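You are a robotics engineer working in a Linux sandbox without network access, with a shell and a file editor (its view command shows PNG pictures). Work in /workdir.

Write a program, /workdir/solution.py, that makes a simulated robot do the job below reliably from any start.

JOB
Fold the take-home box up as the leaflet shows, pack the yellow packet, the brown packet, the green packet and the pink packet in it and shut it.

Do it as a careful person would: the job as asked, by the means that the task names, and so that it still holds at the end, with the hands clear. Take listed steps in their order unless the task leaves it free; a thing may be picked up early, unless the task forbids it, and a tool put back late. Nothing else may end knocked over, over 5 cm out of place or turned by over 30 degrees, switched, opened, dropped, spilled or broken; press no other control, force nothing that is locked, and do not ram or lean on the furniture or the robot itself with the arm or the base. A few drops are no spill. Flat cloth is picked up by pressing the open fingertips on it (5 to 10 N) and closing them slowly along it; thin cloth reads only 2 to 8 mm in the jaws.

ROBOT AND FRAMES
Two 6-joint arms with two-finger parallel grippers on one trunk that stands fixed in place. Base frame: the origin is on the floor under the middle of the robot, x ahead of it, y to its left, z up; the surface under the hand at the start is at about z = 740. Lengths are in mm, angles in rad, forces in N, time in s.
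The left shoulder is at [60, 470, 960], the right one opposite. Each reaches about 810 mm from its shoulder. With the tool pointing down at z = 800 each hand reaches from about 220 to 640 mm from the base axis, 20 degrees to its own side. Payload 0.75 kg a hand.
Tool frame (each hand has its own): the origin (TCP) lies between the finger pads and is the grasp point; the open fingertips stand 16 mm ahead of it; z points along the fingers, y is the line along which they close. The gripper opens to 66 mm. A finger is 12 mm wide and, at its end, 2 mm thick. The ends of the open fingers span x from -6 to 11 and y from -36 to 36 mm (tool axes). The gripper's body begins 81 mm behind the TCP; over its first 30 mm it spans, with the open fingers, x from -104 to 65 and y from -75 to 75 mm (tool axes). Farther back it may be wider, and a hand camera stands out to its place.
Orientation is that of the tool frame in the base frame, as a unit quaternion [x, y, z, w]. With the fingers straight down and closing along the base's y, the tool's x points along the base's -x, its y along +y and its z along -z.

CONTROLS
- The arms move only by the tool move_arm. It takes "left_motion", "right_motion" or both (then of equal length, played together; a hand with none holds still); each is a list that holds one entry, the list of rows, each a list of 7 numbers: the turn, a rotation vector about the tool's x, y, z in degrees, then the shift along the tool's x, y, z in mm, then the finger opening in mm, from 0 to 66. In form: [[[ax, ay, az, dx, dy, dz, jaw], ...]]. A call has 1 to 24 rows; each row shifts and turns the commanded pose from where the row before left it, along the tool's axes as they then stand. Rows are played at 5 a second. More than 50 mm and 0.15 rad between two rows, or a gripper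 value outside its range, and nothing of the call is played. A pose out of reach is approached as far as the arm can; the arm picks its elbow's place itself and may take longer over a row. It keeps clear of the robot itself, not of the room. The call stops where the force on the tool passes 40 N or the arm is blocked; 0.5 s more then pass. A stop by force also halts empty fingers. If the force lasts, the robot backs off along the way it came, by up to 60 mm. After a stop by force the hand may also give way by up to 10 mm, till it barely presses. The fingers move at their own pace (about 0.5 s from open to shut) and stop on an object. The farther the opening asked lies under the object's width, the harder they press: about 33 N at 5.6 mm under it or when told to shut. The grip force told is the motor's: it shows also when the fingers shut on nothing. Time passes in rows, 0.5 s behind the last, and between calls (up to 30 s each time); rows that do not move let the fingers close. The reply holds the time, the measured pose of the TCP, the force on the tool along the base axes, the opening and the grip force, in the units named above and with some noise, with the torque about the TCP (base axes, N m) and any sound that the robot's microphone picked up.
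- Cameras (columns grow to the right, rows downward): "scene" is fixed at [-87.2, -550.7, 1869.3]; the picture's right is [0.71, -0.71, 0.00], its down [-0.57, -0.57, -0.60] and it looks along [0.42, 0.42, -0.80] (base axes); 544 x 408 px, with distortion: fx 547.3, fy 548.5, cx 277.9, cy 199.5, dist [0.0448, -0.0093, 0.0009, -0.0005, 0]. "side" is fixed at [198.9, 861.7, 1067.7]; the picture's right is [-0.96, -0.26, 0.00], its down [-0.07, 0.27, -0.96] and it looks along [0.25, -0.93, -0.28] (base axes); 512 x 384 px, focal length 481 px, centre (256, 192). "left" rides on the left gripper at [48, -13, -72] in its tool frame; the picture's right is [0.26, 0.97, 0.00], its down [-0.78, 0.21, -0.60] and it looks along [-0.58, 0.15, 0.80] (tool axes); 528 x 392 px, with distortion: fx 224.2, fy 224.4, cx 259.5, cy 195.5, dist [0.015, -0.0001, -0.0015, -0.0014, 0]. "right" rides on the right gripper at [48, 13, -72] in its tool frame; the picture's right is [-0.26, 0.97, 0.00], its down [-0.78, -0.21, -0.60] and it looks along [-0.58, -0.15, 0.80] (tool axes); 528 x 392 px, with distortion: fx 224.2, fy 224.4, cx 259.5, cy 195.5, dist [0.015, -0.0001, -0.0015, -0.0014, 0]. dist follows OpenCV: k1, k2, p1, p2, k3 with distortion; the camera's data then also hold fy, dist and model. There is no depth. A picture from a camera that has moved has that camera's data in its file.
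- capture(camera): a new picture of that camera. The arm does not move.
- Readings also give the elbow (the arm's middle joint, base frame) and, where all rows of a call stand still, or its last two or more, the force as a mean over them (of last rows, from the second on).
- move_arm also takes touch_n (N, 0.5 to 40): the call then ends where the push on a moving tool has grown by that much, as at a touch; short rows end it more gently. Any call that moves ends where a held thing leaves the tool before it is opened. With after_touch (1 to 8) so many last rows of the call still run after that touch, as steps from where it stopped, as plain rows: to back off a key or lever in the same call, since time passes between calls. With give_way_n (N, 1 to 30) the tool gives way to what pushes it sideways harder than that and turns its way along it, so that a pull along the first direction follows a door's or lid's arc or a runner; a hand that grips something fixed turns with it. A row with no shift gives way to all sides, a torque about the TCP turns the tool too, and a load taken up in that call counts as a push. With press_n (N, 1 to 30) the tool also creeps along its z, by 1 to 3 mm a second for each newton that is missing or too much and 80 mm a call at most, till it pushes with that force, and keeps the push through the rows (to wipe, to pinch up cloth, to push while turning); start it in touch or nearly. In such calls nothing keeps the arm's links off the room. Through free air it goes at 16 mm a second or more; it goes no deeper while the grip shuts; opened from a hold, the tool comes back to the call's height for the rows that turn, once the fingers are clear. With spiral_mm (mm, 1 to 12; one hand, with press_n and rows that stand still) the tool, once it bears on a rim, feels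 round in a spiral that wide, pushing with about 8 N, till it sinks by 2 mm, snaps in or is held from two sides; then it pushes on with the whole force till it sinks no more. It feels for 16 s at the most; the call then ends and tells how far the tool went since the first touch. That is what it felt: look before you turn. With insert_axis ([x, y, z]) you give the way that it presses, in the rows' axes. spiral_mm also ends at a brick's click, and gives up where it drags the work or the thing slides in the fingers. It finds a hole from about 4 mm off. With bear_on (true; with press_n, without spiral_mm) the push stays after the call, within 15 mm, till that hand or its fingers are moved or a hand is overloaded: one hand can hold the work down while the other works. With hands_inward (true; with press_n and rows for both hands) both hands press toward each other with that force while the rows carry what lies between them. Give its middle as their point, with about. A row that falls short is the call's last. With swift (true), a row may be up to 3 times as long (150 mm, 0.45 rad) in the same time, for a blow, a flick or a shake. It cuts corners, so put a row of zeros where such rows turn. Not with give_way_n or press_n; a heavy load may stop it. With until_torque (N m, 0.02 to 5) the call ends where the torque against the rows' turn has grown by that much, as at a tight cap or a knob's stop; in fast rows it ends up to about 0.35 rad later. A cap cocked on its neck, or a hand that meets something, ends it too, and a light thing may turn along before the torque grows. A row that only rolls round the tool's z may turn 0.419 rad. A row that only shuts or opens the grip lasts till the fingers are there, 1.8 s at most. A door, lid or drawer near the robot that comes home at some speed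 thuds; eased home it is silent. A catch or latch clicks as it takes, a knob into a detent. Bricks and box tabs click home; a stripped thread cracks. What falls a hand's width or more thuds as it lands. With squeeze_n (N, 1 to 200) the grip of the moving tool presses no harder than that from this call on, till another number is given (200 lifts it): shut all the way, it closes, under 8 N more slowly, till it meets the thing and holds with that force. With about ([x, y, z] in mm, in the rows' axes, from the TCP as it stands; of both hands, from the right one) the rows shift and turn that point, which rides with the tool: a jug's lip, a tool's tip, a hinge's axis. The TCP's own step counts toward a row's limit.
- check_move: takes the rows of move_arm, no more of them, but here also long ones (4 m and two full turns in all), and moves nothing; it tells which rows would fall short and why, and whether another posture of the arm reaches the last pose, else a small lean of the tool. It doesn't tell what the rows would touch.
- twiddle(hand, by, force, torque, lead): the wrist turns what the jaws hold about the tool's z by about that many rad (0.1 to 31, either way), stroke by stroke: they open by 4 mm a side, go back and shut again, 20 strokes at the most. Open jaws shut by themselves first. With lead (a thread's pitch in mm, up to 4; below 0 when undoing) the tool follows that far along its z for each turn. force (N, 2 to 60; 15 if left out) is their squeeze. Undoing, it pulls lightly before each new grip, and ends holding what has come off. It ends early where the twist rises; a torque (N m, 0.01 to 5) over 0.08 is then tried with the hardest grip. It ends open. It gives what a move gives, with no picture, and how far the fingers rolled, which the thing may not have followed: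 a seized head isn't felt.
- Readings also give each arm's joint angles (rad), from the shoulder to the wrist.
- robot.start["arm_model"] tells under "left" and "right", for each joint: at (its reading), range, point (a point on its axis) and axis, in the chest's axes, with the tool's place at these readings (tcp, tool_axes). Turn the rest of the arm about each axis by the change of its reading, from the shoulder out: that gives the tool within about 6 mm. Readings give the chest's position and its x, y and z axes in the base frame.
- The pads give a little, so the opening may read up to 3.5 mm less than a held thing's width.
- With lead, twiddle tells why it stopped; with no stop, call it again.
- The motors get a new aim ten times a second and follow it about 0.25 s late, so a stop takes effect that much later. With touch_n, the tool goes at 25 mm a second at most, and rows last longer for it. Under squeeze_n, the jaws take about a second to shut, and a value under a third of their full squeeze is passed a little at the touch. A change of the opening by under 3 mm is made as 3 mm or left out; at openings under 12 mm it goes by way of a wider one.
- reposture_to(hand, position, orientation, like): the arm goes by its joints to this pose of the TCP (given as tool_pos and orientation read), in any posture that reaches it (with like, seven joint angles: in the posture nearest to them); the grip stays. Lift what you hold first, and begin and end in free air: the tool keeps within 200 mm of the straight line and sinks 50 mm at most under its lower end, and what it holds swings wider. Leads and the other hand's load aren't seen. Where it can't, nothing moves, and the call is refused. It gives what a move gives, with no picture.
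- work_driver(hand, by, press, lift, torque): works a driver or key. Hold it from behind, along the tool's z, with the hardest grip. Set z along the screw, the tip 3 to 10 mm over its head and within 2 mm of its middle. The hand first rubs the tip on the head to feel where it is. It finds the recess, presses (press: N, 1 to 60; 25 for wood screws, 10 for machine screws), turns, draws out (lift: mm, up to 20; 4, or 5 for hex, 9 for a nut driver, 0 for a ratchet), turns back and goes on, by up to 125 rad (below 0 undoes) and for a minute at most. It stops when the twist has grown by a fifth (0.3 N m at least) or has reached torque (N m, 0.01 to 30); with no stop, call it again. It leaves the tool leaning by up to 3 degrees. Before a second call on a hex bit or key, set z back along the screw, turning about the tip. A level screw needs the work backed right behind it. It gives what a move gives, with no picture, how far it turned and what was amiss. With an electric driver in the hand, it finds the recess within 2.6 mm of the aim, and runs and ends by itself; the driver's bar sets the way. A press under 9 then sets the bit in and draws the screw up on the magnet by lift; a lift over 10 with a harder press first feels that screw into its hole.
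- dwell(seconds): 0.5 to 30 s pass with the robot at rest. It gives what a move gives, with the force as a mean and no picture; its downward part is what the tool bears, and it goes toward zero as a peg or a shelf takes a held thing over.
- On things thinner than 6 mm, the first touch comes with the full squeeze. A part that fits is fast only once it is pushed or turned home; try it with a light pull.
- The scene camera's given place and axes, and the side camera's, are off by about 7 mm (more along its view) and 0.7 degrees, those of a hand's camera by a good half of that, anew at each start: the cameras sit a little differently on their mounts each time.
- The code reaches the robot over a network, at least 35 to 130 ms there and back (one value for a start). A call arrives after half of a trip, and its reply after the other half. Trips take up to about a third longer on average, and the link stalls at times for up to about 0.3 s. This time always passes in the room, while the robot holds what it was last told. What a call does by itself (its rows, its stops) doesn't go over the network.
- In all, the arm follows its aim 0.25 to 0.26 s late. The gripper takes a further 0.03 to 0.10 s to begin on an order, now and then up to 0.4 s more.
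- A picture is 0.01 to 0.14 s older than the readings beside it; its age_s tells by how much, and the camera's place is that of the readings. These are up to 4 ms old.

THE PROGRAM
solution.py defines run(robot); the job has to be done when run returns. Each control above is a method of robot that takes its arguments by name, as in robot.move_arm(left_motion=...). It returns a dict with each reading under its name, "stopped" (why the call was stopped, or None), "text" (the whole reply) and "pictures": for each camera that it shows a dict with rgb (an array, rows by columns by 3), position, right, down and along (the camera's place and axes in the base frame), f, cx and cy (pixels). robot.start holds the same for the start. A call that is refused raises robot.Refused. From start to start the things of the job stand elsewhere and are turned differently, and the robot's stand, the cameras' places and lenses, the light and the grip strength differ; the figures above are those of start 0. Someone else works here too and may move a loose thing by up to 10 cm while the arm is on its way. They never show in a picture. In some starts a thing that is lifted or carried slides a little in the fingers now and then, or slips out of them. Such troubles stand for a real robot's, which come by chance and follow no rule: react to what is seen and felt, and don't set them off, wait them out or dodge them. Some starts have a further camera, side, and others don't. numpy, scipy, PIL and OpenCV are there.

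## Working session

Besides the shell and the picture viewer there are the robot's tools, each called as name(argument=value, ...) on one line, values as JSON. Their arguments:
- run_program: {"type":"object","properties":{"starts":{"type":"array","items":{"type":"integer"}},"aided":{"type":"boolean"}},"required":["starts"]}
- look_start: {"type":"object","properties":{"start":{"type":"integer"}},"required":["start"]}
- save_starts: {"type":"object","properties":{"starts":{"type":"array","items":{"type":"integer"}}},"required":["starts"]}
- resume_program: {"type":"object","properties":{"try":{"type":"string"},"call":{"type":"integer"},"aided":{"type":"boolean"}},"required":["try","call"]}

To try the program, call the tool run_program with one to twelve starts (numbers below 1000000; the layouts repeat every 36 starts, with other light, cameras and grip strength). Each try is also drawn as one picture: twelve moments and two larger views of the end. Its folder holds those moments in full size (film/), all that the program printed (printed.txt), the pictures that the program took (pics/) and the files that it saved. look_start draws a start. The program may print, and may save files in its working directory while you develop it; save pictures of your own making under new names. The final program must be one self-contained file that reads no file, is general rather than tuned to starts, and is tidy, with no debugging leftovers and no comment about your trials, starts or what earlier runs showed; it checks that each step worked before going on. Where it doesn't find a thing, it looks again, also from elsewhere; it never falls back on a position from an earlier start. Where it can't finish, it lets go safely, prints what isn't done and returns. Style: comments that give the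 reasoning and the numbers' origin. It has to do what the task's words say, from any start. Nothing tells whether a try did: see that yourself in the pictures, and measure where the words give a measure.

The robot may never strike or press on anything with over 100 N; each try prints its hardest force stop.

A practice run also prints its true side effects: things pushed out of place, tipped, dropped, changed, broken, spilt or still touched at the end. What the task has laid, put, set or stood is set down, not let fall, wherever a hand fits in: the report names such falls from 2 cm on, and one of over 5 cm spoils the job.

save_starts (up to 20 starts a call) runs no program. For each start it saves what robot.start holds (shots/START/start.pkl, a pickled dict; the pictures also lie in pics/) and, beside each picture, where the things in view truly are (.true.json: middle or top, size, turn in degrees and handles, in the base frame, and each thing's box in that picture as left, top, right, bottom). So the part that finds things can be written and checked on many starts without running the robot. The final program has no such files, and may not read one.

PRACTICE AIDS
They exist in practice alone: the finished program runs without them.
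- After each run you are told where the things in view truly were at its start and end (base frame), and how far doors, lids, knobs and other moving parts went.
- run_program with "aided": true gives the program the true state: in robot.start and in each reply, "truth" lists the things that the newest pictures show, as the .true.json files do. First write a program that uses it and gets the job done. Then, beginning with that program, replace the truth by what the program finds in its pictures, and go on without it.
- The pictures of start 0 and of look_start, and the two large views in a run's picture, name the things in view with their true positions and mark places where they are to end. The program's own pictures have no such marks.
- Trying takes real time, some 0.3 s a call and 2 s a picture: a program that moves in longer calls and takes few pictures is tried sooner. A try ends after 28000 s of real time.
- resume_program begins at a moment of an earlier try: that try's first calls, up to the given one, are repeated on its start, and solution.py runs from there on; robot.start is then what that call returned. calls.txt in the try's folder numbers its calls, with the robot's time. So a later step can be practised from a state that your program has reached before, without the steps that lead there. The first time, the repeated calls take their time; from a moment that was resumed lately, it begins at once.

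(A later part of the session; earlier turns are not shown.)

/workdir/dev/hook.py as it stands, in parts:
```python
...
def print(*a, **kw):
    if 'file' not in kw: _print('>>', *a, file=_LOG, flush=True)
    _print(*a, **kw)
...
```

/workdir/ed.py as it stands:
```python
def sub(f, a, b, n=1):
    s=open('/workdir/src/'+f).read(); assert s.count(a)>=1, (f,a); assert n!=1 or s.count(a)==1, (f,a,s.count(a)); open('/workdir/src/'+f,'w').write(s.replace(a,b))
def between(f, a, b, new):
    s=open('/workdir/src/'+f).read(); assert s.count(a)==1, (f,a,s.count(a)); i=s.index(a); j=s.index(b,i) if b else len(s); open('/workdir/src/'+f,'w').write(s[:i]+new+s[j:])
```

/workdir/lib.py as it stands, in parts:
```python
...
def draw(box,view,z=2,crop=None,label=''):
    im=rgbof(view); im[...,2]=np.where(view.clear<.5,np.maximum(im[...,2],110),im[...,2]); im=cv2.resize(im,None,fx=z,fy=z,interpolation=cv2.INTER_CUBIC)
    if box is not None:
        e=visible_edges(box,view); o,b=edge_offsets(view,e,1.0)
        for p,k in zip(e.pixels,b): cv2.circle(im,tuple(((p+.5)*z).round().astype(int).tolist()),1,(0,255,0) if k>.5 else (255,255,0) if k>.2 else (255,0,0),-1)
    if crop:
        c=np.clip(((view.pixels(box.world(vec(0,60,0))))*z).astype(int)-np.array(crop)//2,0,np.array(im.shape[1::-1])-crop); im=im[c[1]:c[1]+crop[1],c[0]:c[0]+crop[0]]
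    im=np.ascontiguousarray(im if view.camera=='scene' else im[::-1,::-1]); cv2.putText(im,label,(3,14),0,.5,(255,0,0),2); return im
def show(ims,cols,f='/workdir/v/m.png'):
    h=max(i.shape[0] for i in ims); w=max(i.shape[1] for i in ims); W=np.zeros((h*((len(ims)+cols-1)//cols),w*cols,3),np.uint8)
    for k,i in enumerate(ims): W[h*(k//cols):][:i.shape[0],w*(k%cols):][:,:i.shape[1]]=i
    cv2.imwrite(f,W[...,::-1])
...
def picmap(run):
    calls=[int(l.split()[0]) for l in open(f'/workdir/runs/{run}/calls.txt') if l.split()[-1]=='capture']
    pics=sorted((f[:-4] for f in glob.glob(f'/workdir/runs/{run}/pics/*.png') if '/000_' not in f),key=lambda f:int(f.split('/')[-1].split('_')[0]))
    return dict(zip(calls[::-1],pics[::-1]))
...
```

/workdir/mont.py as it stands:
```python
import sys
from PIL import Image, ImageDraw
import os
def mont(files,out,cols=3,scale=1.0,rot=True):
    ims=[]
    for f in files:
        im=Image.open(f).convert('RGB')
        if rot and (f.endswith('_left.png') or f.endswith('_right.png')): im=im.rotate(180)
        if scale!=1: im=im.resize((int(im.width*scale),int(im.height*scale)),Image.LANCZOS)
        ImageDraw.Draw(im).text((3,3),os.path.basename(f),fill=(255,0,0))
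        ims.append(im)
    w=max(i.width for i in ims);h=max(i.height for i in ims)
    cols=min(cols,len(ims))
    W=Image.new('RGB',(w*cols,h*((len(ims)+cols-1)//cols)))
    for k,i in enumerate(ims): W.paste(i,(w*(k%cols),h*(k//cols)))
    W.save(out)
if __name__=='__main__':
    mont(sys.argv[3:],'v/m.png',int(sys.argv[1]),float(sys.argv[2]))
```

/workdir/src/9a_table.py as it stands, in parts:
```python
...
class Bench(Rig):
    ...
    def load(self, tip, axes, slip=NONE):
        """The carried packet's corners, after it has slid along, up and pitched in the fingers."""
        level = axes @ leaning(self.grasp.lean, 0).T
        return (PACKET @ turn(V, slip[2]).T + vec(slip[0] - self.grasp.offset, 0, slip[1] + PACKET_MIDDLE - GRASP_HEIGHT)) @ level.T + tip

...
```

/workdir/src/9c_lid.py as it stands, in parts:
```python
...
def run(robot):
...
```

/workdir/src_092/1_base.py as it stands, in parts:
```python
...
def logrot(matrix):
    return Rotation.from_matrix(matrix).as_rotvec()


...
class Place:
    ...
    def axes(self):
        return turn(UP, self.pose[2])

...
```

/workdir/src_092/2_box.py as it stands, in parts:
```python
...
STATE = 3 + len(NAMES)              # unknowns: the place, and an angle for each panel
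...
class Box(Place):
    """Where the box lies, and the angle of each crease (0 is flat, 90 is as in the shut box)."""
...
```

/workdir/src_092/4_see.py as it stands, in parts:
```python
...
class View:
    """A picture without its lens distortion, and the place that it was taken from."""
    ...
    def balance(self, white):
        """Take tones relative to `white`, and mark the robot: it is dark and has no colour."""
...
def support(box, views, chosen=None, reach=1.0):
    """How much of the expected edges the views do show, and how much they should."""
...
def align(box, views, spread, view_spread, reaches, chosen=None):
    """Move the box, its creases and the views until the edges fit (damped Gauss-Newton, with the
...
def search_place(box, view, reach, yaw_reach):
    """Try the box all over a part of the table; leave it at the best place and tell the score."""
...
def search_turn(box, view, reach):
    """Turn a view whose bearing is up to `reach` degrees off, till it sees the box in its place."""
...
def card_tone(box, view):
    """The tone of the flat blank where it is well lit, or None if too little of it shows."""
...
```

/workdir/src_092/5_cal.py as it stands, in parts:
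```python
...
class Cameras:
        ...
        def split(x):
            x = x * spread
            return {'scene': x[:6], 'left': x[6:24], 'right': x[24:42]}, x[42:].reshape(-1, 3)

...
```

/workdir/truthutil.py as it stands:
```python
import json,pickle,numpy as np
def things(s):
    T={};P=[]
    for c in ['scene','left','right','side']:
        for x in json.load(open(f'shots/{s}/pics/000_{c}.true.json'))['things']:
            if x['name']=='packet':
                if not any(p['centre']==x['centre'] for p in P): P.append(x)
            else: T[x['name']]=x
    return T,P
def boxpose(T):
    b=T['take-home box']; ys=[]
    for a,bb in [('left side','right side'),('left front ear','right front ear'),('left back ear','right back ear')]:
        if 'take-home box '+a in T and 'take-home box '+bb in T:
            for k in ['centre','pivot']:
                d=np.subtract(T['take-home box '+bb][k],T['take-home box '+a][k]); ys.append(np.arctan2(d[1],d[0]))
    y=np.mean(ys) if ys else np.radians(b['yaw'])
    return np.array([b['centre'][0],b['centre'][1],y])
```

```bash
cd /workdir && cat src/5_cal.py src/4_see.py
```

```text
# --------------------------------------------------------------------------------- calibration
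# The flat blank is the calibration target. Each picture of it says where that camera was
# relative to it; the arms' errors, the cameras' mounts and the blank's places are solved together.

SCENE_SPREAD = np.repeat([8.0, 0.012], 3)
FINGER_CORNER = vec(4.5, 33.5, 0)   # the open finger's leading corner, from the fingertips' middle
Sighting = namedtuple('Sighting', 'camera told place position axes weight')


class Cameras:
    def __init__(self, arms):
        self.arms = arms
        self.scene = np.zeros(6)
        self.white = {}
        self.sightings, self.places, self.corners = [], [], {}

    def view(self, camera, picture):
        """A view in its calibrated place. The robot must not have moved since its last reading."""
        view = View(camera, picture)
        if camera in self.arms:
            arm = self.arms[camera]
            tip, axes = arm.pose(calibration=np.zeros(18))
            view.told = arm.joints, (view.position - tip) @ axes, axes.T @ view.axes
        else:
            view.told = None, view.position, view.axes
        self.locate(view)
        return view

    def locate(self, view):
        if view.camera in self.white:
            view.balance(self.white[view.camera] - view.white)
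        view.position, view.axes = self.pose(view.camera, view.told, self.errors())

    def errors(self):
        return {'scene': self.scene, **{name: arm.calibration for name, arm in self.arms.items()}}

    def pose(self, camera, told, errors):
        (joints, position, axes), c = told, errors[camera]
        if joints is None:
            return position + c[:3], rot(c[3:]) @ axes
        tip, tool = self.arms[camera].pose(joints, c)
        return tip + tool @ (position + c[6:9]), tool @ rot(c[9:12]) @ axes

    def find_fingertips(self, views):
        """Note where one hand's open fingertips show: that ties its camera to them. In the
        lightest of several pictures they are sure to stand dark against a light ground."""
        view = copy.copy(views[0])
        light = np.max([each.tone[..., LIGHT] for each in views], axis=0)
        rows, columns = np.nonzero(light < -0.6)
        dark = np.c_[columns, rows]
        _, view.position, view.axes = view.told
        found = []
        for side in (vec(1, 1, 1), vec(1, -1, 1)):
            corner = view.pixels(FINGER_CORNER * side)
            # The corner's two edges run back along the fingertip's end and up the finger.
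            way = sum(unit(corner - view.pixels((FINGER_CORNER + edge) * side))
                      for edge in (vec(-9, 0, 0), vec(2.5, 4.2, -10)))
            near = dark[np.linalg.norm(dark - corner, axis=1) < 30]
            if len(near):
                found.append((FINGER_CORNER * side, near[(near @ way).argmax()]))
        self.corners[view.camera] = view, found

    def add(self, box, view, slack):
        """Fit a view, up to `slack` degrees off, to the flat blank and keep it if it fits."""
        if view.camera in self.arms:
            search_turn(box, view, slack)
        else:
            seen = copy.deepcopy(box)
            search_place(seen, view, 4.5 * slack, 3 * (slack // 6))
            view.position, view.axes = box.world(seen.local(view.position)), box.axes @ seen.axes.T @ view.axes
        white = card_tone(box, view)
        if white is None:
            return False
        view.balance(white)
        information = align(copy.deepcopy(box), [view], np.full(STATE, 1e-3), (15, 0.06),
                            (16, 12, 9, 7, 5, 4, 3, 2, 2))[STATE:, STATE:]
        found, expected = support(box, [view])
        if expected < 50 or found < 0.55 * expected:
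            return False
        self.white.setdefault(view.camera, view.white)
        # The joints are read in steps of 1.5 mrad, which blurs any view by about this much.
        doubt = np.linalg.inv(information + 1e-6 * np.eye(6)) + np.diag(np.repeat([0.4, 0.001], 3) ** 2)
        self.sightings.append(Sighting(view.camera, view.told, len(self.places) - 1,
                                       box.local(view.position), box.axes.T @ view.axes,
                                       np.linalg.cholesky(np.linalg.inv(doubt)).T))
        return True

    def solve(self):
        """Set the calibration that suits all sightings best; returns the blank's latest place."""
        spread = np.r_[SCENE_SPREAD, ARM_SPREAD, ARM_SPREAD, np.ones(3 * len(self.places))]

        def split(x):
            x = x * spread
            return {'scene': x[:6], 'left': x[6:24], 'right': x[24:42]}, x[42:].reshape(-1, 3)

        def misfit(x):
            errors, places = split(x)
            misfits = [x[:42], 0.01 * (places - self.places).ravel()]
            for s in self.sightings:
                position, axes = self.pose(s.camera, s.told, errors)
                place = Place(*places[s.place])
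                misfits.append(s.weight @ np.r_[position - place.world(s.position),
                                                logrot(axes @ (place.axes @ s.axes).T)])
            for camera, (view, found) in self.corners.items():
                c = errors[camera]
                view.position, view.axes = view.told[1] + c[6:9], rot(c[9:12]) @ view.told[2]
                misfits += [view.pixels(corner) - pixel for corner, pixel in found]
            return np.concatenate(misfits)

        now = self.errors()
        x = np.r_[now['scene'], now['left'], now['right'], np.ravel(self.places)] / spread
        for loss in ('linear', 'soft_l1'):
            x = least_squares(misfit, x, loss=loss, f_scale=2, ftol=1e-3, max_nfev=12).x
        errors, places = split(x)
        self.scene, self.places = errors['scene'], list(places)
        for name, arm in self.arms.items():
            arm.calibration = errors[name]
            arm.aim = arm.aim._replace(tip=arm.pose(arm.wanted)[0], axes=arm.pose(arm.wanted)[1])
        return places[-1].copy()


# ------------------------------------------------------------------------------ seeing the box
# Colours are compared as logarithms, so that a camera's cast and gain become a mere offset:
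# warm (red over blue), green (green over the other two) and light.

WARM, GREEN, LIGHT = range(3)
VIEW_SPREAD = (0.7, 0.002)          # mm and rad by which a calibrated view may still be off


class View:
    """A picture without its lens distortion, and the place that it was taken from."""

    def __init__(self, camera, picture):
        self.camera = camera
        self.focal = vec(picture['f'], picture.get('fy', picture['f']))
        self.centre = vec(picture['cx'], picture['cy'])
        self.position = vec(*picture['position'])
        self.axes = squared([picture['right'], picture['down'], picture['along']])
        lens = np.eye(3)
        lens[:2] = np.c_[np.diag(self.focal), self.centre]
        rgb = cv2.undistort(np.ascontiguousarray(picture['rgb'], np.uint8), lens,
                            vec(*picture.get('dist', [0] * 5)))
        logs = np.log(cv2.GaussianBlur(rgb.astype(np.float32), (0, 0), 0.6) + 6)
        self.tone = logs @ np.float32([[1, -0.5, 1 / 3], [0, 1, 1 / 3], [-1, -0.5, 1 / 3]])
        self.clear = None
        # Until the card's own tone is known, that of the brighter part of the picture stands in.
        self.balance(np.float32([0.25, 0, np.percentile(self.tone[..., LIGHT], 92)]))

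    def balance(self, white):
        """Take tones relative to `white`, and mark the robot: it is dark and has no colour."""
        self.white = white + getattr(self, 'white', 0)
        self.tone = self.tone - np.float32(white)
        warm, green, light = self.tone.transpose(2, 0, 1)
        robot = (light < -0.7 - np.clip(8 * (warm + 0.03), 0, 0.4 + 0.8 * abs(warm))) & (abs(green) < 0.15)
        robot = cv2.morphologyEx(robot.astype(np.uint8), cv2.MORPH_OPEN, np.ones((4, 4)))
        self.clear = 1 - cv2.dilate(robot, np.ones((5, 5))).astype(np.float32)
        self.clear[:3] = self.clear[-3:] = self.clear[:, :3] = self.clear[:, -3:] = 0

    def pixels(self, points):
        rays = (points - self.position) @ self.axes
        return rays[..., :2] / np.maximum(rays[..., 2:], 1e-3) * self.focal + self.centre

    def move(self, shift, spin):
        self.position, self.axes = self.position + shift, rot(spin) @ self.axes


def sample(image, pixels):
    """The image's values at an array of pixels; zero outside it."""
    flat = np.clip(pixels, -9, 9999).reshape(-1, 2).astype(np.float32)
    padded = np.resize(flat, (len(flat) // 512 + 1, 512, 2))            # remap wants a picture
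    values = cv2.remap(image, padded, None, cv2.INTER_LINEAR).reshape(-1, *image.shape[2:])
    return values[:len(flat)].reshape(pixels.shape[:-1] + image.shape[2:])


def dots(a, b):
    return (a * b).sum(-1)


def units(rows):
    return rows / (np.linalg.norm(rows, axis=-1, keepdims=True) + 1e-9)


def hidden(points, eye, turns, shifts):
    """Which points have one of the box's panels between them and the eye."""
    eyes = np.einsum('pji,pj->pi', turns, eye - shifts)[:, None]
    local = (points - shifts[:, None]) @ turns
    above, eye_above = local[..., 2] - MID, eyes[..., 2] - MID
    share = above / np.where(above == eye_above, 1, above - eye_above)
    hit = (local + (eyes - local) * share[..., None])[..., :2]
    within = (hit @ FENCE_OUT < FENCE_AT + 0.5).all(-1)
    return (within & (above * eye_above < 0) & (abs(above) > CARD - 0.4)).any(0)


Edges = namedtuple('Edges', 'points panel pixels normal slope scale cut')


def visible_edges(box, view, chosen=None):
    """The box's edge marks that the view should show, each on the rim of the face that it sees.
    With each go the outward normal in the picture and the pixels that it moves per mm."""
    turns, shifts = box.frames()
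    index = np.arange(len(MARK_AT)) if chosen is None else np.flatnonzero(chosen[MARK_PANEL])
    panel, cut = MARK_PANEL[index], MARK_CUT[index]
    points = np.einsum('mij,mj->mi', turns[panel], MARK_AT[index]) + shifts[panel]
    out, inner = np.einsum('mij,mj->mi', turns[panel], MARK_OUT[index]), turns[panel, :, 2]
    along, sight = np.cross(inner, out), units(view.position - points)
    facing = dots(inner, sight)
    # A folded crease shows only where it is the box's outline: one of its panels turns its
    # outside to the camera and the other doesn't.
    parent = turns[NEIGHBOUR[panel], :, 2]
    keep = cut | ((facing * dots(parent, sight) < 0) & (dots(inner, parent) < 0.85))
    round_side = units(np.cross(along, sight))
    round_side *= -np.sign(dots(round_side, inner + parent))[:, None]
    side = np.where(cut[:, None], inner * np.sign(facing)[:, None], round_side)
    points = points + MID * side
    out = np.where(cut[:, None], out, round_side)
    pixels = view.pixels(points)
    keep &= sample(view.clear, pixels) > 0.99
    keep[keep] = ~hidden(points[keep], view.position, turns, shifts)
    points, pixels = points[keep], pixels[keep]
    steps = view.pixels(points[:, None] + np.eye(3) * 0.1) - pixels[:, None]
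    tangent = np.einsum('mik,mi->mk', steps, along[keep]) * 10
    normal = units(tangent[:, ::-1] * [1, -1])
    slope = np.einsum('mik,mk->mi', steps, normal) * 10
    flip = np.where(dots(slope, out[keep]) < 0, -1, 1)[:, None]
    return Edges(points, panel[keep], pixels, normal * flip, slope * flip,
                 np.linalg.norm(tangent, axis=1), cut[keep])


def edge_profiles(view, edges, reach):
    """Offsets along each mark's normal, and at each the strength of a step off the card and how
    far that is to be believed (0 to 1)."""
    offsets = np.arange(-reach - 2.5, reach + 2.6, 0.5)
    line = edges.pixels[:, None] + offsets[:, None] * edges.normal[:, None]
    tangent = edges.normal[:, None, ::-1] * [1, -1] * np.clip(2 * edges.scale, 1, 4)[:, None, None]
    tone = sum(sample(view.tone, line + k * tangent) for k in (-1, 0, 1)) / 3
    inside, step = tone[:, :-10], tone[:, 3:-7] - tone[:, 7:-3]
    # What lies beyond the card is nearly always warmer (wood) or darker (the cut, a shadow).
    weight = np.where(step * [-1, 1, 1] > 0, np.float32([1.5, 1.5, 1]), np.float32([0.5, 1.5, 0.35]))
    strength = np.linalg.norm(step * weight, axis=-1)
    # Card in shadow is lit by the table, and so is warmer.
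    tint = np.maximum(inside[..., WARM] + 0.35 * np.minimum(inside[..., LIGHT], 0), 0)
    card = 1 / (1 + (tint / 0.22) ** 4 + (inside[..., GREEN] / 0.15) ** 4)
    clear = sample(view.clear, line)
    belief = strength ** 2 / (strength ** 2 + 0.13 ** 2) * (0.2 + 0.8 * card) * clear[:, 5:-5]
    return offsets[5:-5], strength, belief


def edge_offsets(view, edges, reach):
    """For each mark the offset in pixels to the likeliest edge, and the belief in it."""
    offsets, strength, belief = edge_profiles(view, edges, reach + 0.5)
    left, middle, right = strength[:, :-2], strength[:, 1:-1], strength[:, 2:]
    peaks = np.where((middle >= left) & (middle > right), belief[:, 1:-1], 0)
    best = np.arange(len(peaks)), (peaks * np.exp(-0.5 * (offsets[1:-1] / reach) ** 2)).argmax(1)
    bend = np.minimum(left[best] - 2 * middle[best] + right[best], -1e-6)
    return offsets[1:-1][best[1]] + np.clip(0.25 * (left[best] - right[best]) / bend, -0.3, 0.3), peaks[best]


def edge_worth(edges):
    """Marks that crowd within a few pixels of each other count as one."""
    return np.clip(edges.scale * MARK_SPACING / 4, 0, 1)


def support(box, views, chosen=None, reach=1.0):
    """How much of the expected edges the views do show, and how much they should."""
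    found = expected = 0.0
    for view in views:
        edges = visible_edges(box, view, chosen)
        worth = edge_worth(edges)
        found += worth @ edge_offsets(view, edges, reach)[1]
        expected += worth.sum()
    return found, expected


def align(box, views, spread, view_spread, reaches, chosen=None):
    """Move the box, its creases and the views until the edges fit (damped Gauss-Newton, with the
    search along the normals repeated over shrinking reaches). The spreads say how far each may
    be off. Returns the information matrix of the pictures alone."""
    spread = np.r_[spread, np.tile(np.repeat(view_spread, 3), len(views))]
    prior, moved = np.diag(1 / spread ** 2), np.zeros(len(spread))
    for reach in reaches:
        turns, shifts = box.frames()
        hinges = np.einsum('pij,pj->pi', turns, HINGE)
        pivots = np.einsum('pij,pj->pi', turns, CREASE) + shifts
        slopes, offsets, weights = [], [], []
        for k, view in enumerate(views):
            edges = visible_edges(box, view, chosen)
            offset, belief = edge_offsets(view, edges, reach)
            slope, g = np.zeros((len(offset), len(spread))), edges.slope
            slope[:, :2] = g[:, :2]
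            slope[:, 2] = np.radians(np.cross(edges.points - box.origin, g)[:, 2])
            lever = np.cross(edges.points[:, None] - pivots, g[:, None])
            slope[:, 3:STATE] = np.radians(dots(lever, hinges)) * CARRIES[:, edges.panel].T
            slope[:, STATE + 6 * k:][:, :6] = -np.c_[g, np.cross(edges.points - view.position, g)]
            slopes.append(slope)
            offsets.append(offset)
            weights.append(belief ** 2 * edge_worth(edges))
        slope, offset, weight = map(np.concatenate, (slopes, offsets, weights))
        step = np.zeros(len(spread))
        for noise in np.maximum(reach * vec(0.6, 0.4, 0.3, 0.25), 0.7):
            # Neighbouring marks share their errors, so that about four count as one.
            trust = 0.25 * weight / noise ** 2 / (1 + ((offset - slope @ step) / noise) ** 2) ** 2
            information = slope.T @ (trust[:, None] * slope)
            step = np.linalg.solve(information + prior, slope.T @ (trust * offset) - prior @ moved)
        moved += step
        box.pose += step[:3]
        box.angles += step[3:STATE]
        for view, change in zip(views, step[STATE:].reshape(-1, 6)):
            view.move(change[:3], change[3:])
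    return information


def outline_contrast(view, inner, outer):
    """A coarse measure of fit: the table beside the card is warmer than it, by about 0.37."""
    a, b = view.pixels(inner), view.pixels(outer)
    warm = cv2.GaussianBlur(view.tone[..., WARM], (0, 0), 1.0)
    step = np.clip(sample(warm, b) - sample(warm, a), -0.2, 0.33) - 0.08
    return (step * sample(view.clear, a) * sample(view.clear, b)).sum(-1)


def outline_pairs(box, view, gap):
    """Points that far inside and outside the edges that the view would show against the table."""
    everything = copy.copy(view)
    everything.clear = np.ones_like(view.clear)
    edges = visible_edges(box, everything)
    sight = units(edges.points - view.position)
    outward = units(edges.slope - sight * dots(edges.slope, sight)[:, None]) * gap
    beyond = edges.points + outward
    beyond = view.position + (beyond - view.position) * ((TABLE - 9 - view.position[2]) / (beyond - view.position)[:, 2:])
    free = ~hidden(beyond, view.position, *box.frames())
    return (edges.points - outward)[free][::3], (edges.points + outward)[free][::3]


def search_place(box, view, reach, yaw_reach):
    """Try the box all over a part of the table; leave it at the best place and tell the score."""
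    inner, outer = (box.local(points) for points in outline_pairs(box, view, 8.0))
    grid = np.array([(x, y, 0) for x in np.arange(-reach, reach + 1, 9.0)
                     for y in np.arange(-reach, reach + 1, 9.0)])[:, None]
    best = -np.inf, box.pose
    for yaw in box.pose[2] + np.arange(-yaw_reach, yaw_reach + 1, 3.0):
        place = Place(*box.pose[:2], yaw)
        scores = outline_contrast(view, place.world(inner) + grid, place.world(outer) + grid)
        if scores.max() > best[0]:
            best = scores.max(), place.pose + grid[scores.argmax(), 0]
    box.pose = best[1]
    return best[0]


def search_turn(box, view, reach):
    """Turn a view whose bearing is up to `reach` degrees off, till it sees the box in its place."""
    inner, outer = (points - view.position for points in outline_pairs(box, view, 6.0))
    steps = np.arange(-reach, reach + 0.1, 1.0)
    spins = np.radians([(a, b, c) for a in steps for b in steps for c in steps[::3]]) @ view.axes.T
    turns = Rotation.from_rotvec(spins).as_matrix()
    scores = outline_contrast(view, inner @ turns + view.position, outer @ turns + view.position)
    view.move(NONE, spins[scores.argmax()])


def card_tone(box, view):
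    """The tone of the flat blank where it is well lit, or None if too little of it shows."""
    pixels = view.pixels(box.world([(u, v, CARD) for u in range(-75, 76, 15) for v in range(-160, 290, 15)]))
    tones = sample(view.tone, pixels)[sample(view.clear, pixels) > 0.99]
    if len(tones) < 30:
        return None
    return np.median(tones[tones[:, LIGHT] >= np.median(tones[:, LIGHT])], axis=0)


# Creases whose angles are searched together, as the one's panel hides in the other's error.
PAIRS = [('front wall', 'inner wall'), ('back wall', 'lid')]


def moving_with(name):
    """The panels that tell a crease's angle. Ears are left out: they are searched on their own."""
    return CARRIES[NAMES.index(name)] & np.array([n == name or not n.endswith('ear') for n in NAMES])


def scan(box, views, ranges):
    """Try creases at all angles of their ranges, and leave them as the views bear out best."""
    own, guess = moving_with(next(iter(ranges))), box.angles.copy()
    step = 2.5 * len(ranges)            # mm at the panel's far edge

    def score(angles):
        for name, angle in zip(ranges, angles):
            box[name] = angle
        if 'inner wall' in ranges:      # the narrow wall top can't be told apart; it goes along
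            box['wall top'] = box['inner wall']
        found, expected = support(box, views, own, 0.6 * step)
        return found - 0.35 * expected - 0.01 * norm(box.angles - guess)

    def choices(name):
        parts = np.array(NAMES)[moving_with(name)]
        lever = sum(PANELS[n].length for n in parts if n == name or not n.endswith('wing'))
        lever *= 2 if name == 'inner wall' else 1
        return np.arange(ranges[name][0], ranges[name][1] + 1, np.degrees(step / lever))

    score(max(itertools.product(*map(choices, ranges)), key=score))


def track(box, views, doubts):
    """Fit the box's place and angles to calibrated views; `doubts` names the creases that have
    been moved, each with the range it may be in. Returns how well the views bear the fit out,
    and the doubts that they leave."""
    guess = box.angles.copy()
    firm = (guess == 0) | np.isin(NAMES, list(LOCKED)) & box.locked     # never bent, or held fast
    spread = np.r_[12, 12, 3, np.where(firm, 1e-6, 3)]
    certain = ~CARRIES[[NAMES.index(name) for name in doubts]].any(0)
    align(box, views, spread, VIEW_SPREAD, (12, 8, 5, 3), certain)
    aligned = box.angles.copy()
    groups = [pair for pair in PAIRS if set(pair) <= set(doubts)]
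    groups += [(name,) for name in NAMES if name in doubts and not any(name in g for g in groups)]
    for group in groups:
        scan(box, views, {name: doubts[name] for name in group})
    spread[3:][box.angles != aligned] = 5
    align(box, views, spread, VIEW_SPREAD, (4, 3, 2, 2))
    box.angles = np.where(spread[3:] < 1, guess, box.angles)
    left = {}
    for group in groups:
        found, expected = support(box, views, moving_with(group[0]))
        if found < max(5, 0.45 * expected):
            left.update({name: doubts[name] for name in group})
            box.angles = np.where(moving_with(group[0]), guess, box.angles)
    found, expected = support(box, views)
    return found / max(expected, 60), left
```

```bash
cd /workdir && ls runs/094_start152/pics | grep png | head -16; python3 mont.py 4 0.75 $(ls runs/094_start152/pics/*.png | grep -v /000_ | head -10)
```

```text
000_left.png
000_right.png
000_scene.png
000_side.png
002_scene.png
003_left.png
004_right.png
007_left.png
008_right.png
010_left.png
011_right.png
014_left.png
015_right.png
016_scene.png
023_scene.png
024_left.png
```

View /workdir/v/m.png

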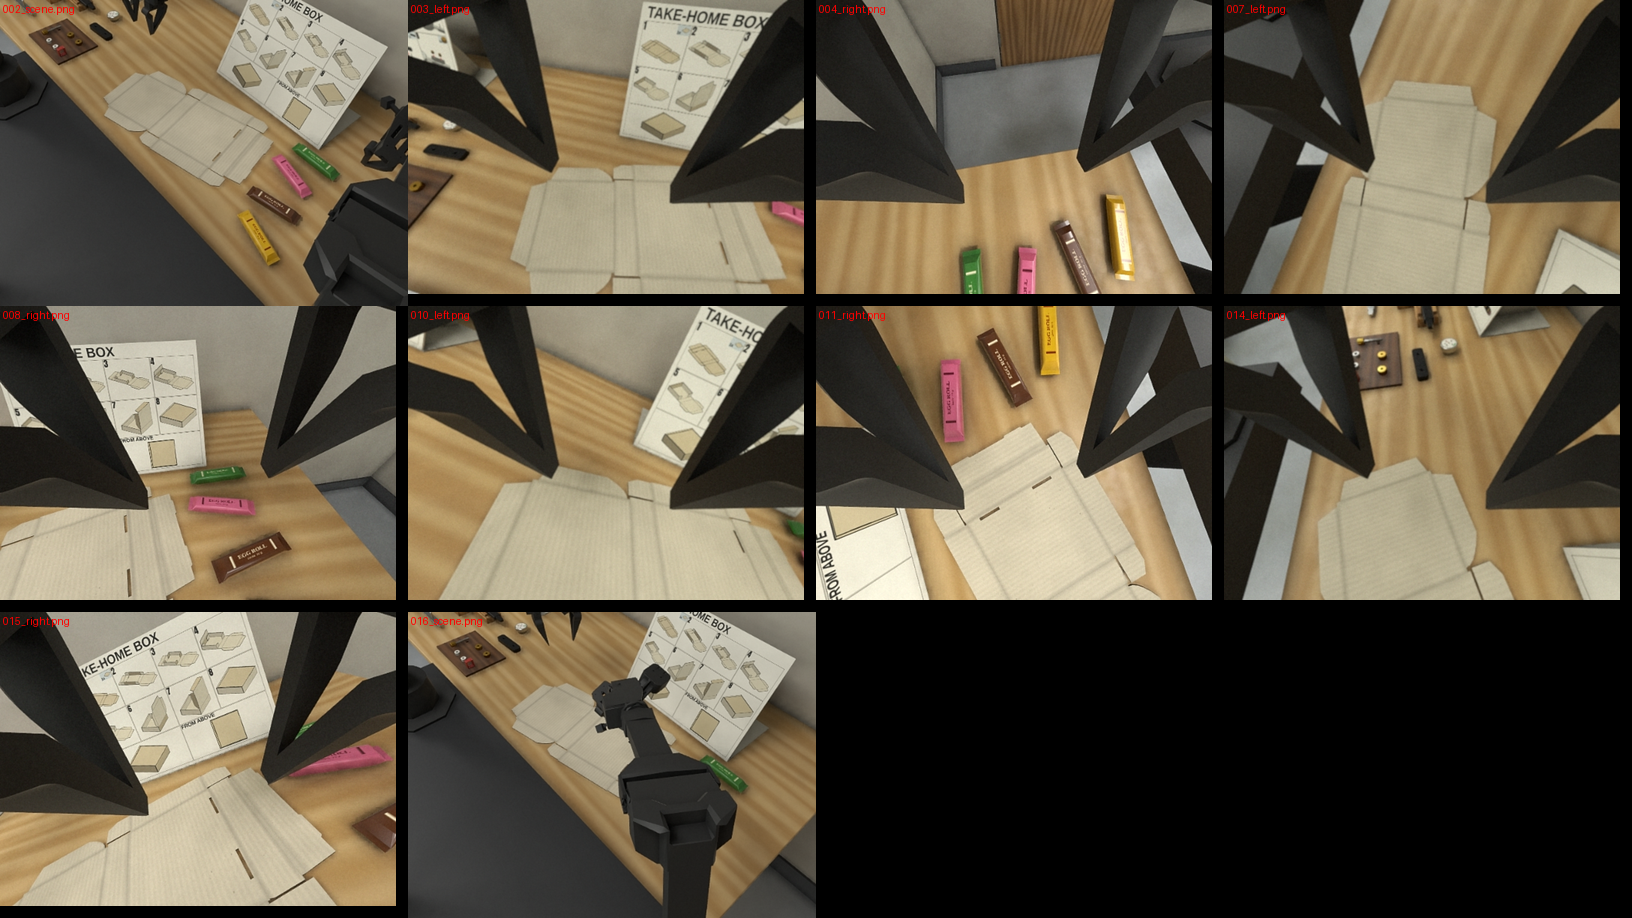

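```bash
cd /workdir && cat > t36.py <<'E'
from lib import *
# replay the first survey fits of a run
def replay(run, show_=False, n=10):
    pics=sorted((f[:-4] for f in glob.glob(f'runs/{run}/pics/*.png') if '/000_' not in f),key=lambda f:int(f.split('/')[-1].split('_')[0]))[:n]
    V_=[]
    for f in pics:
        p=json.load(open(f+'.json')); p['rgb']=np.array(Image.open(f+'.png').convert('RGB')); V_.append(View(f.split('_')[-1],p))
    box=Box(430,130,0); search_place(box,V_[0],198,48)
    out=[];ims=[]
    for view in V_:
        if view.camera=='scene': continue
        a0=view.axes.copy()
        search_turn(box,view,11); t=np.degrees(a0.T@logrot(view.axes@a0.T))
        w=card_tone(box,view)
        if w is None: out.append(view.camera[0]+':none'); continue
        view.balance(w)
        align(copy.deepcopy(box),[view],np.full(STATE,1e-3),(15,0.06),(16,12,9,7,5,4,3,2,2))
        f,e=support(box,[view]); out.append(f'{view.camera[0]}:{f/max(e,1):.2f}/{e:.0f}'+(f' {t}' if show_ else ''))
        if show_: ims.append(draw(box,view,1,label=out[-1]))
    print(run[-3:],*out)
    if show_: show(ims,4)
if len(sys.argv)>2: replay(sys.argv[1],True)
else:
    for r in sorted(glob.glob('runs/'+sys.argv[1]+'*')): replay(r[5:])
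E
python3 t36.py 094_start152 x; python3 t36.py 094; python3 t36.py 083
```

```text
152 l:0.70/163 [-1.  2.  1.] r:none l:0.83/160 [-2. -4.  1.] r:0.40/93 [-6.  8. -2.] l:0.52/120 [-4.  3.  1.] r:0.82/165 [ 7.  6. -2.] l:0.51/110 [-4. -1. -2.] r:0.39/153 [-5.  8. -5.]
145 l:0.86/198 r:none l:0.88/135 r:0.67/57 l:0.92/133 r:0.71/167 l:0.68/114 r:0.84/154
146 l:0.90/197 r:none l:0.87/171 r:0.91/56 l:0.85/135 r:0.89/147 l:0.82/128 r:0.85/143
147 l:0.87/139 r:0.26/32 l:0.82/148 r:0.84/109 l:0.87/131 r:0.86/156 l:0.81/101 r:0.85/152
148 l:0.78/131 r:0.12/54 l:0.81/146 r:0.87/92 l:0.86/147 r:0.85/141 l:0.84/96 r:0.89/135
149 l:0.85/144 r:none l:0.81/160 r:0.89/67 l:0.85/155 r:0.85/141 l:0.82/98 r:0.91/114
150 l:0.87/203 r:none l:0.82/150 r:0.94/54 l:0.86/162 r:0.80/156 l:0.79/115 r:0.89/155
151 l:0.88/181 r:none l:0.82/184 r:0.88/79 l:0.89/164 r:0.78/140 l:0.83/116 r:0.87/124
152 l:0.70/163 r:none l:0.83/160 r:0.40/93 l:0.52/120 r:0.82/165 l:0.51/110 r:0.39/153
153 l:0.89/148 r:none l:0.86/161 r:0.88/90 l:0.90/144 r:0.79/156 l:0.86/129 r:0.80/147
154 l:0.91/189 r:none l:0.89/171 r:0.89/54 l:0.90/172 r:0.88/149 l:0.81/126 r:0.87/134
155 l:0.89/148 r:none l:0.77/128 r:0.76/84 l:0.83/136 r:0.85/161 l:0.84/110 r:0.87/152
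156 l:0.86/175 r:none l:0.88/179 r:0.90/85 l:0.90/168 r:0.89/146 l:0.83/127 r:0.87/144
132 l:0.79/236 r:none l:0.78/145 r:0.93/64 l:0.90/141 r:0.77/155 l:0.54/119 r:0.85/148
133 l:0.91/182 r:none l:0.91/147 r:0.84/56 l:0.90/164 r:0.90/153 l:0.88/113 r:0.87/162
134 l:0.88/149 r:none l:0.91/176 r:0.87/98 l:0.85/139 r:0.86/165 l:0.89/123 r:0.81/147
135 l:0.87/197 r:none l:0.80/156 r:0.94/52 l:0.90/139 r:0.70/158 l:0.84/122 r:0.87/157
136 l:0.82/173 r:none l:0.84/149 r:0.80/91 l:0.86/132 r:0.79/176 l:0.75/117 r:0.77/158
137 l:0.84/172 r:none l:0.84/161 r:0.71/53 l:0.88/164 r:0.85/134 l:0.83/105 r:0.91/112
138 l:0.84/170 r:none l:0.78/146 r:0.90/74 l:0.88/143 r:0.89/159 l:0.68/124 r:0.86/149
139 l:0.88/187 r:none l:0.83/156 r:0.94/54 l:0.84/168 r:0.82/145 l:0.83/109 r:0.89/146
140 l:0.88/161 r:none l:0.86/155 r:0.79/86 l:0.89/136 r:0.69/178 l:0.78/101 r:0.77/162
141 l:0.86/146 r:none l:0.86/160 r:0.89/87 l:0.88/138 r:0.84/159 l:0.82/121 r:0.87/148
142 l:0.92/166 r:none l:0.90/173 r:0.85/92 l:0.90/158 r:0.88/148 l:0.86/123 r:0.89/140
143 l:0.91/134 r:none l:0.85/143 r:0.85/91 l:0.89/121 r:0.88/162 l:0.88/96 r:0.84/154
```

View /workdir/v/m.png

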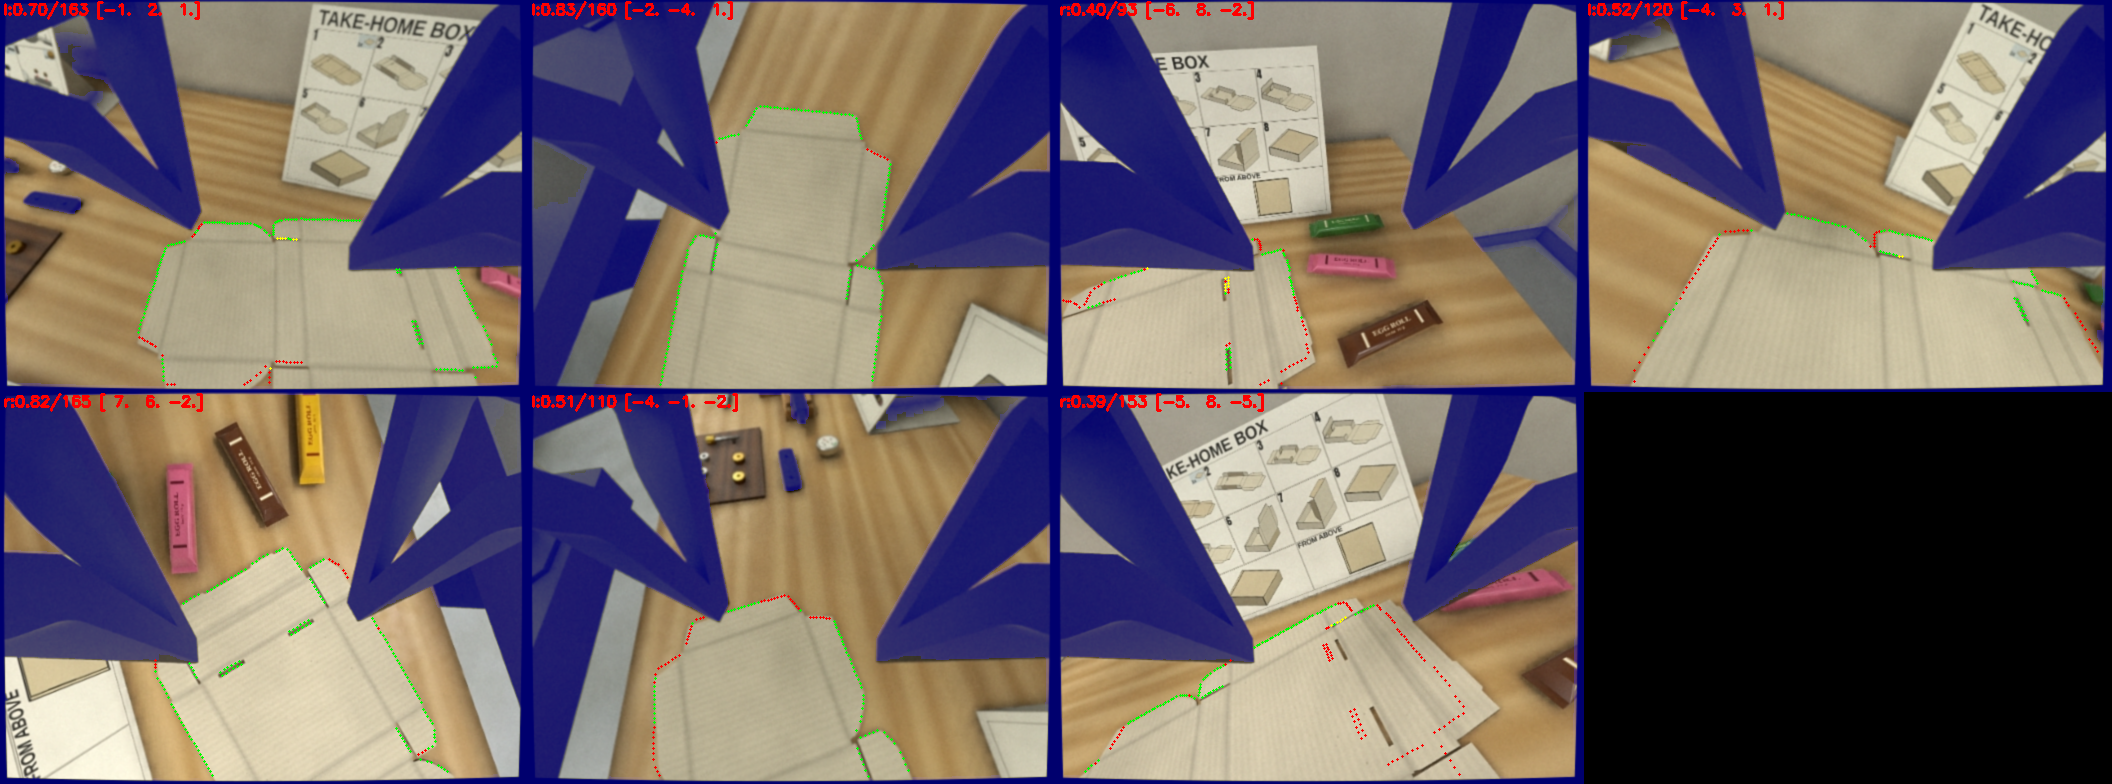

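```bash
cd /workdir && cat > t36.py <<'E'
from lib import *
# replay the first survey fits of a run
def replay(run, show_=False, n=10, skip=0):
    pics=sorted((f[:-4] for f in glob.glob(f'runs/{run}/pics/*.png') if '/000_' not in f),key=lambda f:int(f.split('/')[-1].split('_')[0]))[skip:skip+n]
    V_=[]
    for f in pics:
        p=json.load(open(f+'.json')); p['rgb']=np.array(Image.open(f+'.png').convert('RGB')); V_.append(View(f.split('_')[-1],p))
    box=Box(430,130,0); search_place(box,V_[0],198,48)
    out=[];ims=[]
    for view in V_:
        if view.camera=='scene': continue
        a0=view.axes.copy(); p0=view.position.copy()
        search_turn(box,view,11); t=np.degrees(a0.T@logrot(view.axes@a0.T))
        w=card_tone(box,view)
        if w is None: continue
        view.balance(w); r=[]
        for k in range(4):
            align(copy.deepcopy(box),[view],np.full(STATE,1e-3),(15,0.06),(24,18,14,11,9,7,5,4,3,2,2) if k else (16,12,9,7,5,4,3,2,2))
            f,e=support(box,[view]); r.append(f'{f/max(e,1):.2f}'[1:])
        out.append(f'{view.camera[0]}:'+''.join(r)+(f' {view.position-p0}' if show_ else ''))
        if show_: ims.append(draw(box,view,1,label=out[-1]))
    print(run[-3:],box.pose,*out)
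    if show_: show(ims,4)
if len(sys.argv)>2:
    for k in range(4): replay(sys.argv[1],True,skip=10*k)
else:
    for r in sorted(glob.glob('runs/'+sys.argv[1]+'*')): replay(r[5:])
E
python3 t36.py 094_start152 x; python3 t36.py 094; python3 t36.py 083
```

```text
152 [439.  94.  12.] l:.70.81.84.84 [28.1  31.69 -0.75] l:.83.84.84.84 [18.53 32.55 -1.82] r:.40.90.91.91 [ 17.52  33.9  -13.21] l:.52.86.86.86 [27.03 30.17  0.21] r:.82.84.84.85 [  4.59  28.93 -11.55] l:.51.58.73.79 [12.91 31.36 -0.65] r:.39.87.87.87 [16.32 35.26 -8.5 ]
152 [439.  94.  12.] l:.74.83.83.84 [27.65 31.52 -0.58] l:.83.86.85.85 [18.33 32.39 -1.94] r:.45.91.91.90 [ 17.7   33.64 -13.48] l:.61.87.87.87 [26.85 29.89  0.13] r:.79.85.85.85 [  4.38  29.2  -11.45] l:.51.59.72.80 [12.9  31.85 -0.35] r:.40.87.87.87 [16.21 35.24 -9.04]
152 [439.  94.  12.] l:.73.83.83.83 [28.15 32.12 -0.66] l:.82.85.85.84 [18.28 32.72 -1.89] r:.34.91.91.91 [ 17.36  33.36 -13.93] l:.52.86.87.87 [26.42 29.95  0.06] r:.81.85.85.85 [  4.42  28.76 -11.63] l:.53.61.75.81 [12.17 32.76 -0.09] r:.39.87.87.87 [16.23 35.37 -8.69]
152 [439.  94.  12.] l:.71.82.83.83 [27.47 31.86 -0.76] l:.83.85.85.85 [18.34 32.34 -1.86] r:.64.89.91.91 [ 18.29  33.43 -13.79] l:.51.76.87.86 [26.94 30.11  0.01] r:.79.84.84.84 [  4.4   28.7  -11.54] l:.54.65.78.80 [12.76 34.14 -0.36] r:.41.87.87.87 [16.25 35.66 -8.48]
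145 [466. 184.  21.] l:.86.86.86.86 l:.88.86.86.86 r:.67.74.74.74 l:.92.91.91.91 r:.71.84.84.84 l:.68.70.70.66 r:.84.84.84.84
146 [466. 193.   9.] l:.90.89.89.89 l:.87.88.88.88 r:.91.91.91.91 l:.85.84.84.84 r:.89.89.89.89 l:.82.82.82.82 r:.85.85.85.85
147 [358.  67.  -3.] l:.87.85.85.86 r:.26.26.26.26 l:.82.83.83.82 r:.84.84.84.85 l:.87.85.85.85 r:.86.87.87.87 l:.81.82.82.82 r:.85.85.85.85
148 [412.  31. -12.] l:.78.86.86.83 r:.12.11.11.11 l:.81.79.79.79 r:.87.88.88.88 l:.86.85.86.86 r:.85.87.87.87 l:.84.84.84.84 r:.89.89.89.89
149 [430.  49. -18.] l:.85.85.85.85 l:.81.81.81.80 r:.89.88.88.88 l:.85.85.85.85 r:.85.86.86.86 l:.82.81.81.79 r:.91.91.91.91
150 [529. 238.  21.] l:.87.87.87.87 l:.82.81.81.81 r:.94.94.94.93 l:.86.88.88.88 r:.80.87.90.92 l:.79.80.80.80 r:.89.89.89.89
151 [421. 166. -12.] l:.88.88.88.88 l:.82.82.82.81 r:.88.88.88.88 l:.89.89.89.89 r:.78.74.73.72 l:.83.83.82.82 r:.87.87.87.87
152 [439.  94.  12.] l:.70.81.84.84 l:.83.84.84.84 r:.40.90.91.91 l:.52.86.86.86 r:.82.84.84.85 l:.51.58.73.79 r:.39.87.87.87
153 [376.  58.   9.] l:.89.89.89.89 l:.86.86.86.86 r:.88.87.87.87 l:.90.90.90.90 r:.79.79.79.79 l:.86.88.89.89 r:.80.80.80.80
154 [484. 139.   3.] l:.91.91.91.91 l:.89.89.89.89 r:.89.89.89.89 l:.90.90.90.90 r:.88.88.88.88 l:.81.81.81.81 r:.87.86.85.85
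155 [322. 130.   0.] l:.89.89.89.89 l:.77.77.77.77 r:.76.76.76.77 l:.83.83.84.83 r:.85.83.83.83 l:.84.86.85.84 r:.87.89.89.89
156 [403. 103.  -3.] l:.86.87.87.87 l:.88.89.90.89 r:.90.90.90.90 l:.90.90.90.90 r:.89.89.89.89 l:.83.84.82.82 r:.87.87.87.87
132 [466. 130.  18.] l:.79.80.80.80 l:.78.80.81.81 r:.93.93.93.93 l:.90.89.90.90 r:.77.81.81.81 l:.54.58.60.63 r:.85.85.85.85
133 [493. 193.   6.] l:.91.91.91.91 l:.91.91.91.91 r:.84.84.84.84 l:.90.90.90.90 r:.90.89.89.88 l:.88.87.87.87 r:.87.87.87.87
134 [358.  76.   3.] l:.88.88.88.88 l:.91.91.90.91 r:.87.87.87.87 l:.85.85.85.85 r:.86.86.86.86 l:.89.88.88.88 r:.81.81.81.81
135 [511. 202.  21.] l:.87.87.87.87 l:.80.81.80.80 r:.94.91.91.91 l:.90.90.89.89 r:.70.84.85.86 l:.84.86.85.84 r:.87.87.87.87
136 [421. 112.  15.] l:.82.84.84.84 l:.84.84.84.84 r:.80.79.79.79 l:.86.87.87.87 r:.79.79.79.79 l:.75.75.74.74 r:.77.77.77.77
137 [421.  94.  -9.] l:.84.86.86.86 l:.84.90.88.87 r:.71.74.74.77 l:.88.89.89.89 r:.85.85.84.83 l:.83.86.87.87 r:.91.91.90.90
138 [421. 157.  18.] l:.84.84.84.84 l:.78.78.79.79 r:.90.90.90.90 l:.88.88.88.88 r:.89.89.89.89 l:.68.68.68.68 r:.86.85.84.84
139 [493. 202. -12.] l:.88.88.88.88 l:.83.83.83.83 r:.94.94.94.94 l:.84.84.84.84 r:.82.80.80.80 l:.83.84.84.84 r:.89.86.87.86
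140 [385. 211.  24.] l:.88.90.90.90 l:.86.85.85.85 r:.79.86.86.86 l:.89.90.89.89 r:.69.82.82.82 l:.78.76.78.77 r:.77.77.77.77
141 [403.  67.   6.] l:.86.87.87.87 l:.86.86.85.85 r:.89.89.89.89 l:.88.88.88.88 r:.84.84.84.84 l:.82.81.81.82 r:.87.87.87.87
142 [448.   4.   0.] l:.92.92.92.92 l:.90.90.90.90 r:.85.85.85.85 l:.90.89.89.89 r:.88.88.88.88 l:.86.86.85.85 r:.89.86.86.86
143 [385. 121.  30.] l:.91.91.91.91 l:.85.87.87.87 r:.85.85.86.86 l:.89.90.90.90 r:.88.88.87.87 l:.88.88.88.88 r:.84.83.83.83
```

```bash
cd /workdir && sed -i 's/(24,18,14,11,9,7,5,4,3,2,2) if k else //' t36.py && python3 t36.py 094_start152 x | cut -c1-330; cat > e1.py <<'E'
from ed import sub, between
sub('5_cal.py', '''        information = align(copy.deepcopy(box), [view], np.full(STATE, 1e-3), (15, 0.06),
                            (16, 12, 9, 7, 5, 4, 3, 2, 2))[STATE:, STATE:]
        found, expected = support(box, [view])
''', '''        for wider in (1, 1.5, 1.5, 1.5):    # the blank may lie 40 mm from where it was first seen
            information = align(copy.deepcopy(box), [view], np.full(STATE, 1e-3), (15, 0.06),
                                (16 * wider, 12 * wider, 9 * wider, 9, 7, 5, 4, 3, 2, 2))[STATE:, STATE:]
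            found, expected = support(box, [view])
            if found > 0.8 * expected:
                break
''')
E
python3 e1.py; sed -i 's/(16,12,9,7,5,4,3,2,2))/(16*W,12*W,9*W,9,7,5,4,3,2,2))/; s/        for k in range(4):$/        for W in (1,1.5,1.5,1.5):/' t36.py;  python3 t36.py 094_start152 x | cut -c1-330; python3 chk.py
```

```text
152 [439.  94.  12.] l:.70.81.83.84 [28.11 31.7  -0.74] l:.83.84.84.84 [18.51 32.55 -1.83] r:.40.90.91.91 [ 17.53  33.88 -13.21] l:.52.86.86.86 [27.03 30.17  0.21] r:.82.84.85.85 [  4.56  28.92 -11.56] l:.51.58.73.79 [12.74 31.48 -0.55] r:.39.87.87.87 [16.33 35.26 -8.49]
152 [439.  94.  12.] l:.74.83.83.83 [27.7  31.51 -0.58] l:.83.85.85.85 [18.26 32.37 -1.93] r:.45.90.90.90 [ 17.68  33.64 -13.49] l:.61.87.87.87 [26.8  29.87  0.12] r:.79.85.85.85 [  4.4   29.21 -11.45] l:.51.59.72.80 [12.89 31.92 -0.34] r:.40.87.87.87 [16.22 35.25 -9.02]
152 [439.  94.  12.] l:.73.83.84.83 [28.12 32.11 -0.67] l:.82.85.85.84 [18.28 32.72 -1.89] r:.34.91.91.91 [ 17.39  33.35 -13.91] l:.52.86.87.87 [26.42 29.97  0.04] r:.81.85.85.85 [  4.43  28.77 -11.63] l:.53.61.76.82 [12.2  32.76 -0.1 ] r:.39.42.87.87 [16.22 35.36 -8.71]
152 [439.  94.  12.] l:.71.82.83.83 [27.46 31.85 -0.77] l:.83.85.85.85 [18.37 32.32 -1.86] r:.64.89.91.91 [ 18.29  33.42 -13.79] l:.51.75.87.86 [26.89 30.09 -0.01] r:.79.84.84.84 [  4.4   28.7  -11.54] l:.54.66.78.80 [12.59 34.08 -0.31] r:.41.87.87.87 [16.26 35.66 -8.48]
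152 [439.  94.  12.] l:.70.81.83.84 [28.11 31.69 -0.74] l:.82.84.84.84 [18.57 32.54 -1.83] r:.40.90.91.91 [ 17.53  33.88 -13.21] l:.51.86.86.86 [27.05 30.14  0.23] r:.82.84.85.85 [  4.58  28.95 -11.55] l:.52.56.73.79 [12.75 31.14 -0.58] r:.39.87.87.87 [16.33 35.26 -8.49]
152 [439.  94.  12.] l:.74.83.83.83 [27.71 31.51 -0.57] l:.83.86.86.85 [18.29 32.39 -1.93] r:.45.91.91.90 [ 17.67  33.64 -13.5 ] l:.60.87.87.87 [26.83 29.91  0.1 ] r:.79.85.85.85 [  4.41  29.21 -11.45] l:.52.60.72.80 [12.91 31.94 -0.34] r:.40.87.87.87 [16.22 35.25 -9.03]
152 [439.  94.  12.] l:.73.83.83.84 [28.14 32.13 -0.66] l:.82.85.85.85 [18.27 32.71 -1.89] r:.34.91.91.91 [ 17.37  33.36 -13.91] l:.50.86.87.87 [26.41 29.99  0.02] r:.81.85.85.85 [  4.44  28.78 -11.63] l:.53.61.76.82 [12.19 32.86 -0.1 ] r:.39.87.87.87 [16.23 35.37 -8.69]
152 [439.  94.  12.] l:.71.82.83.83 [27.49 31.86 -0.76] l:.83.85.85.85 [18.37 32.32 -1.86] r:.64.89.91.91 [ 18.31  33.42 -13.78] l:.52.76.87.86 [26.92 30.11 -0.  ] r:.80.84.84.84 [  4.39  28.69 -11.54] l:.54.65.78.80 [12.63 34.06 -0.33] r:.41.87.87.87 [16.26 35.66 -8.47]
unknown set()
unused {'run'}
unused attrs set()
unknown self. set()
lines 2466 longer than 120: 7
```

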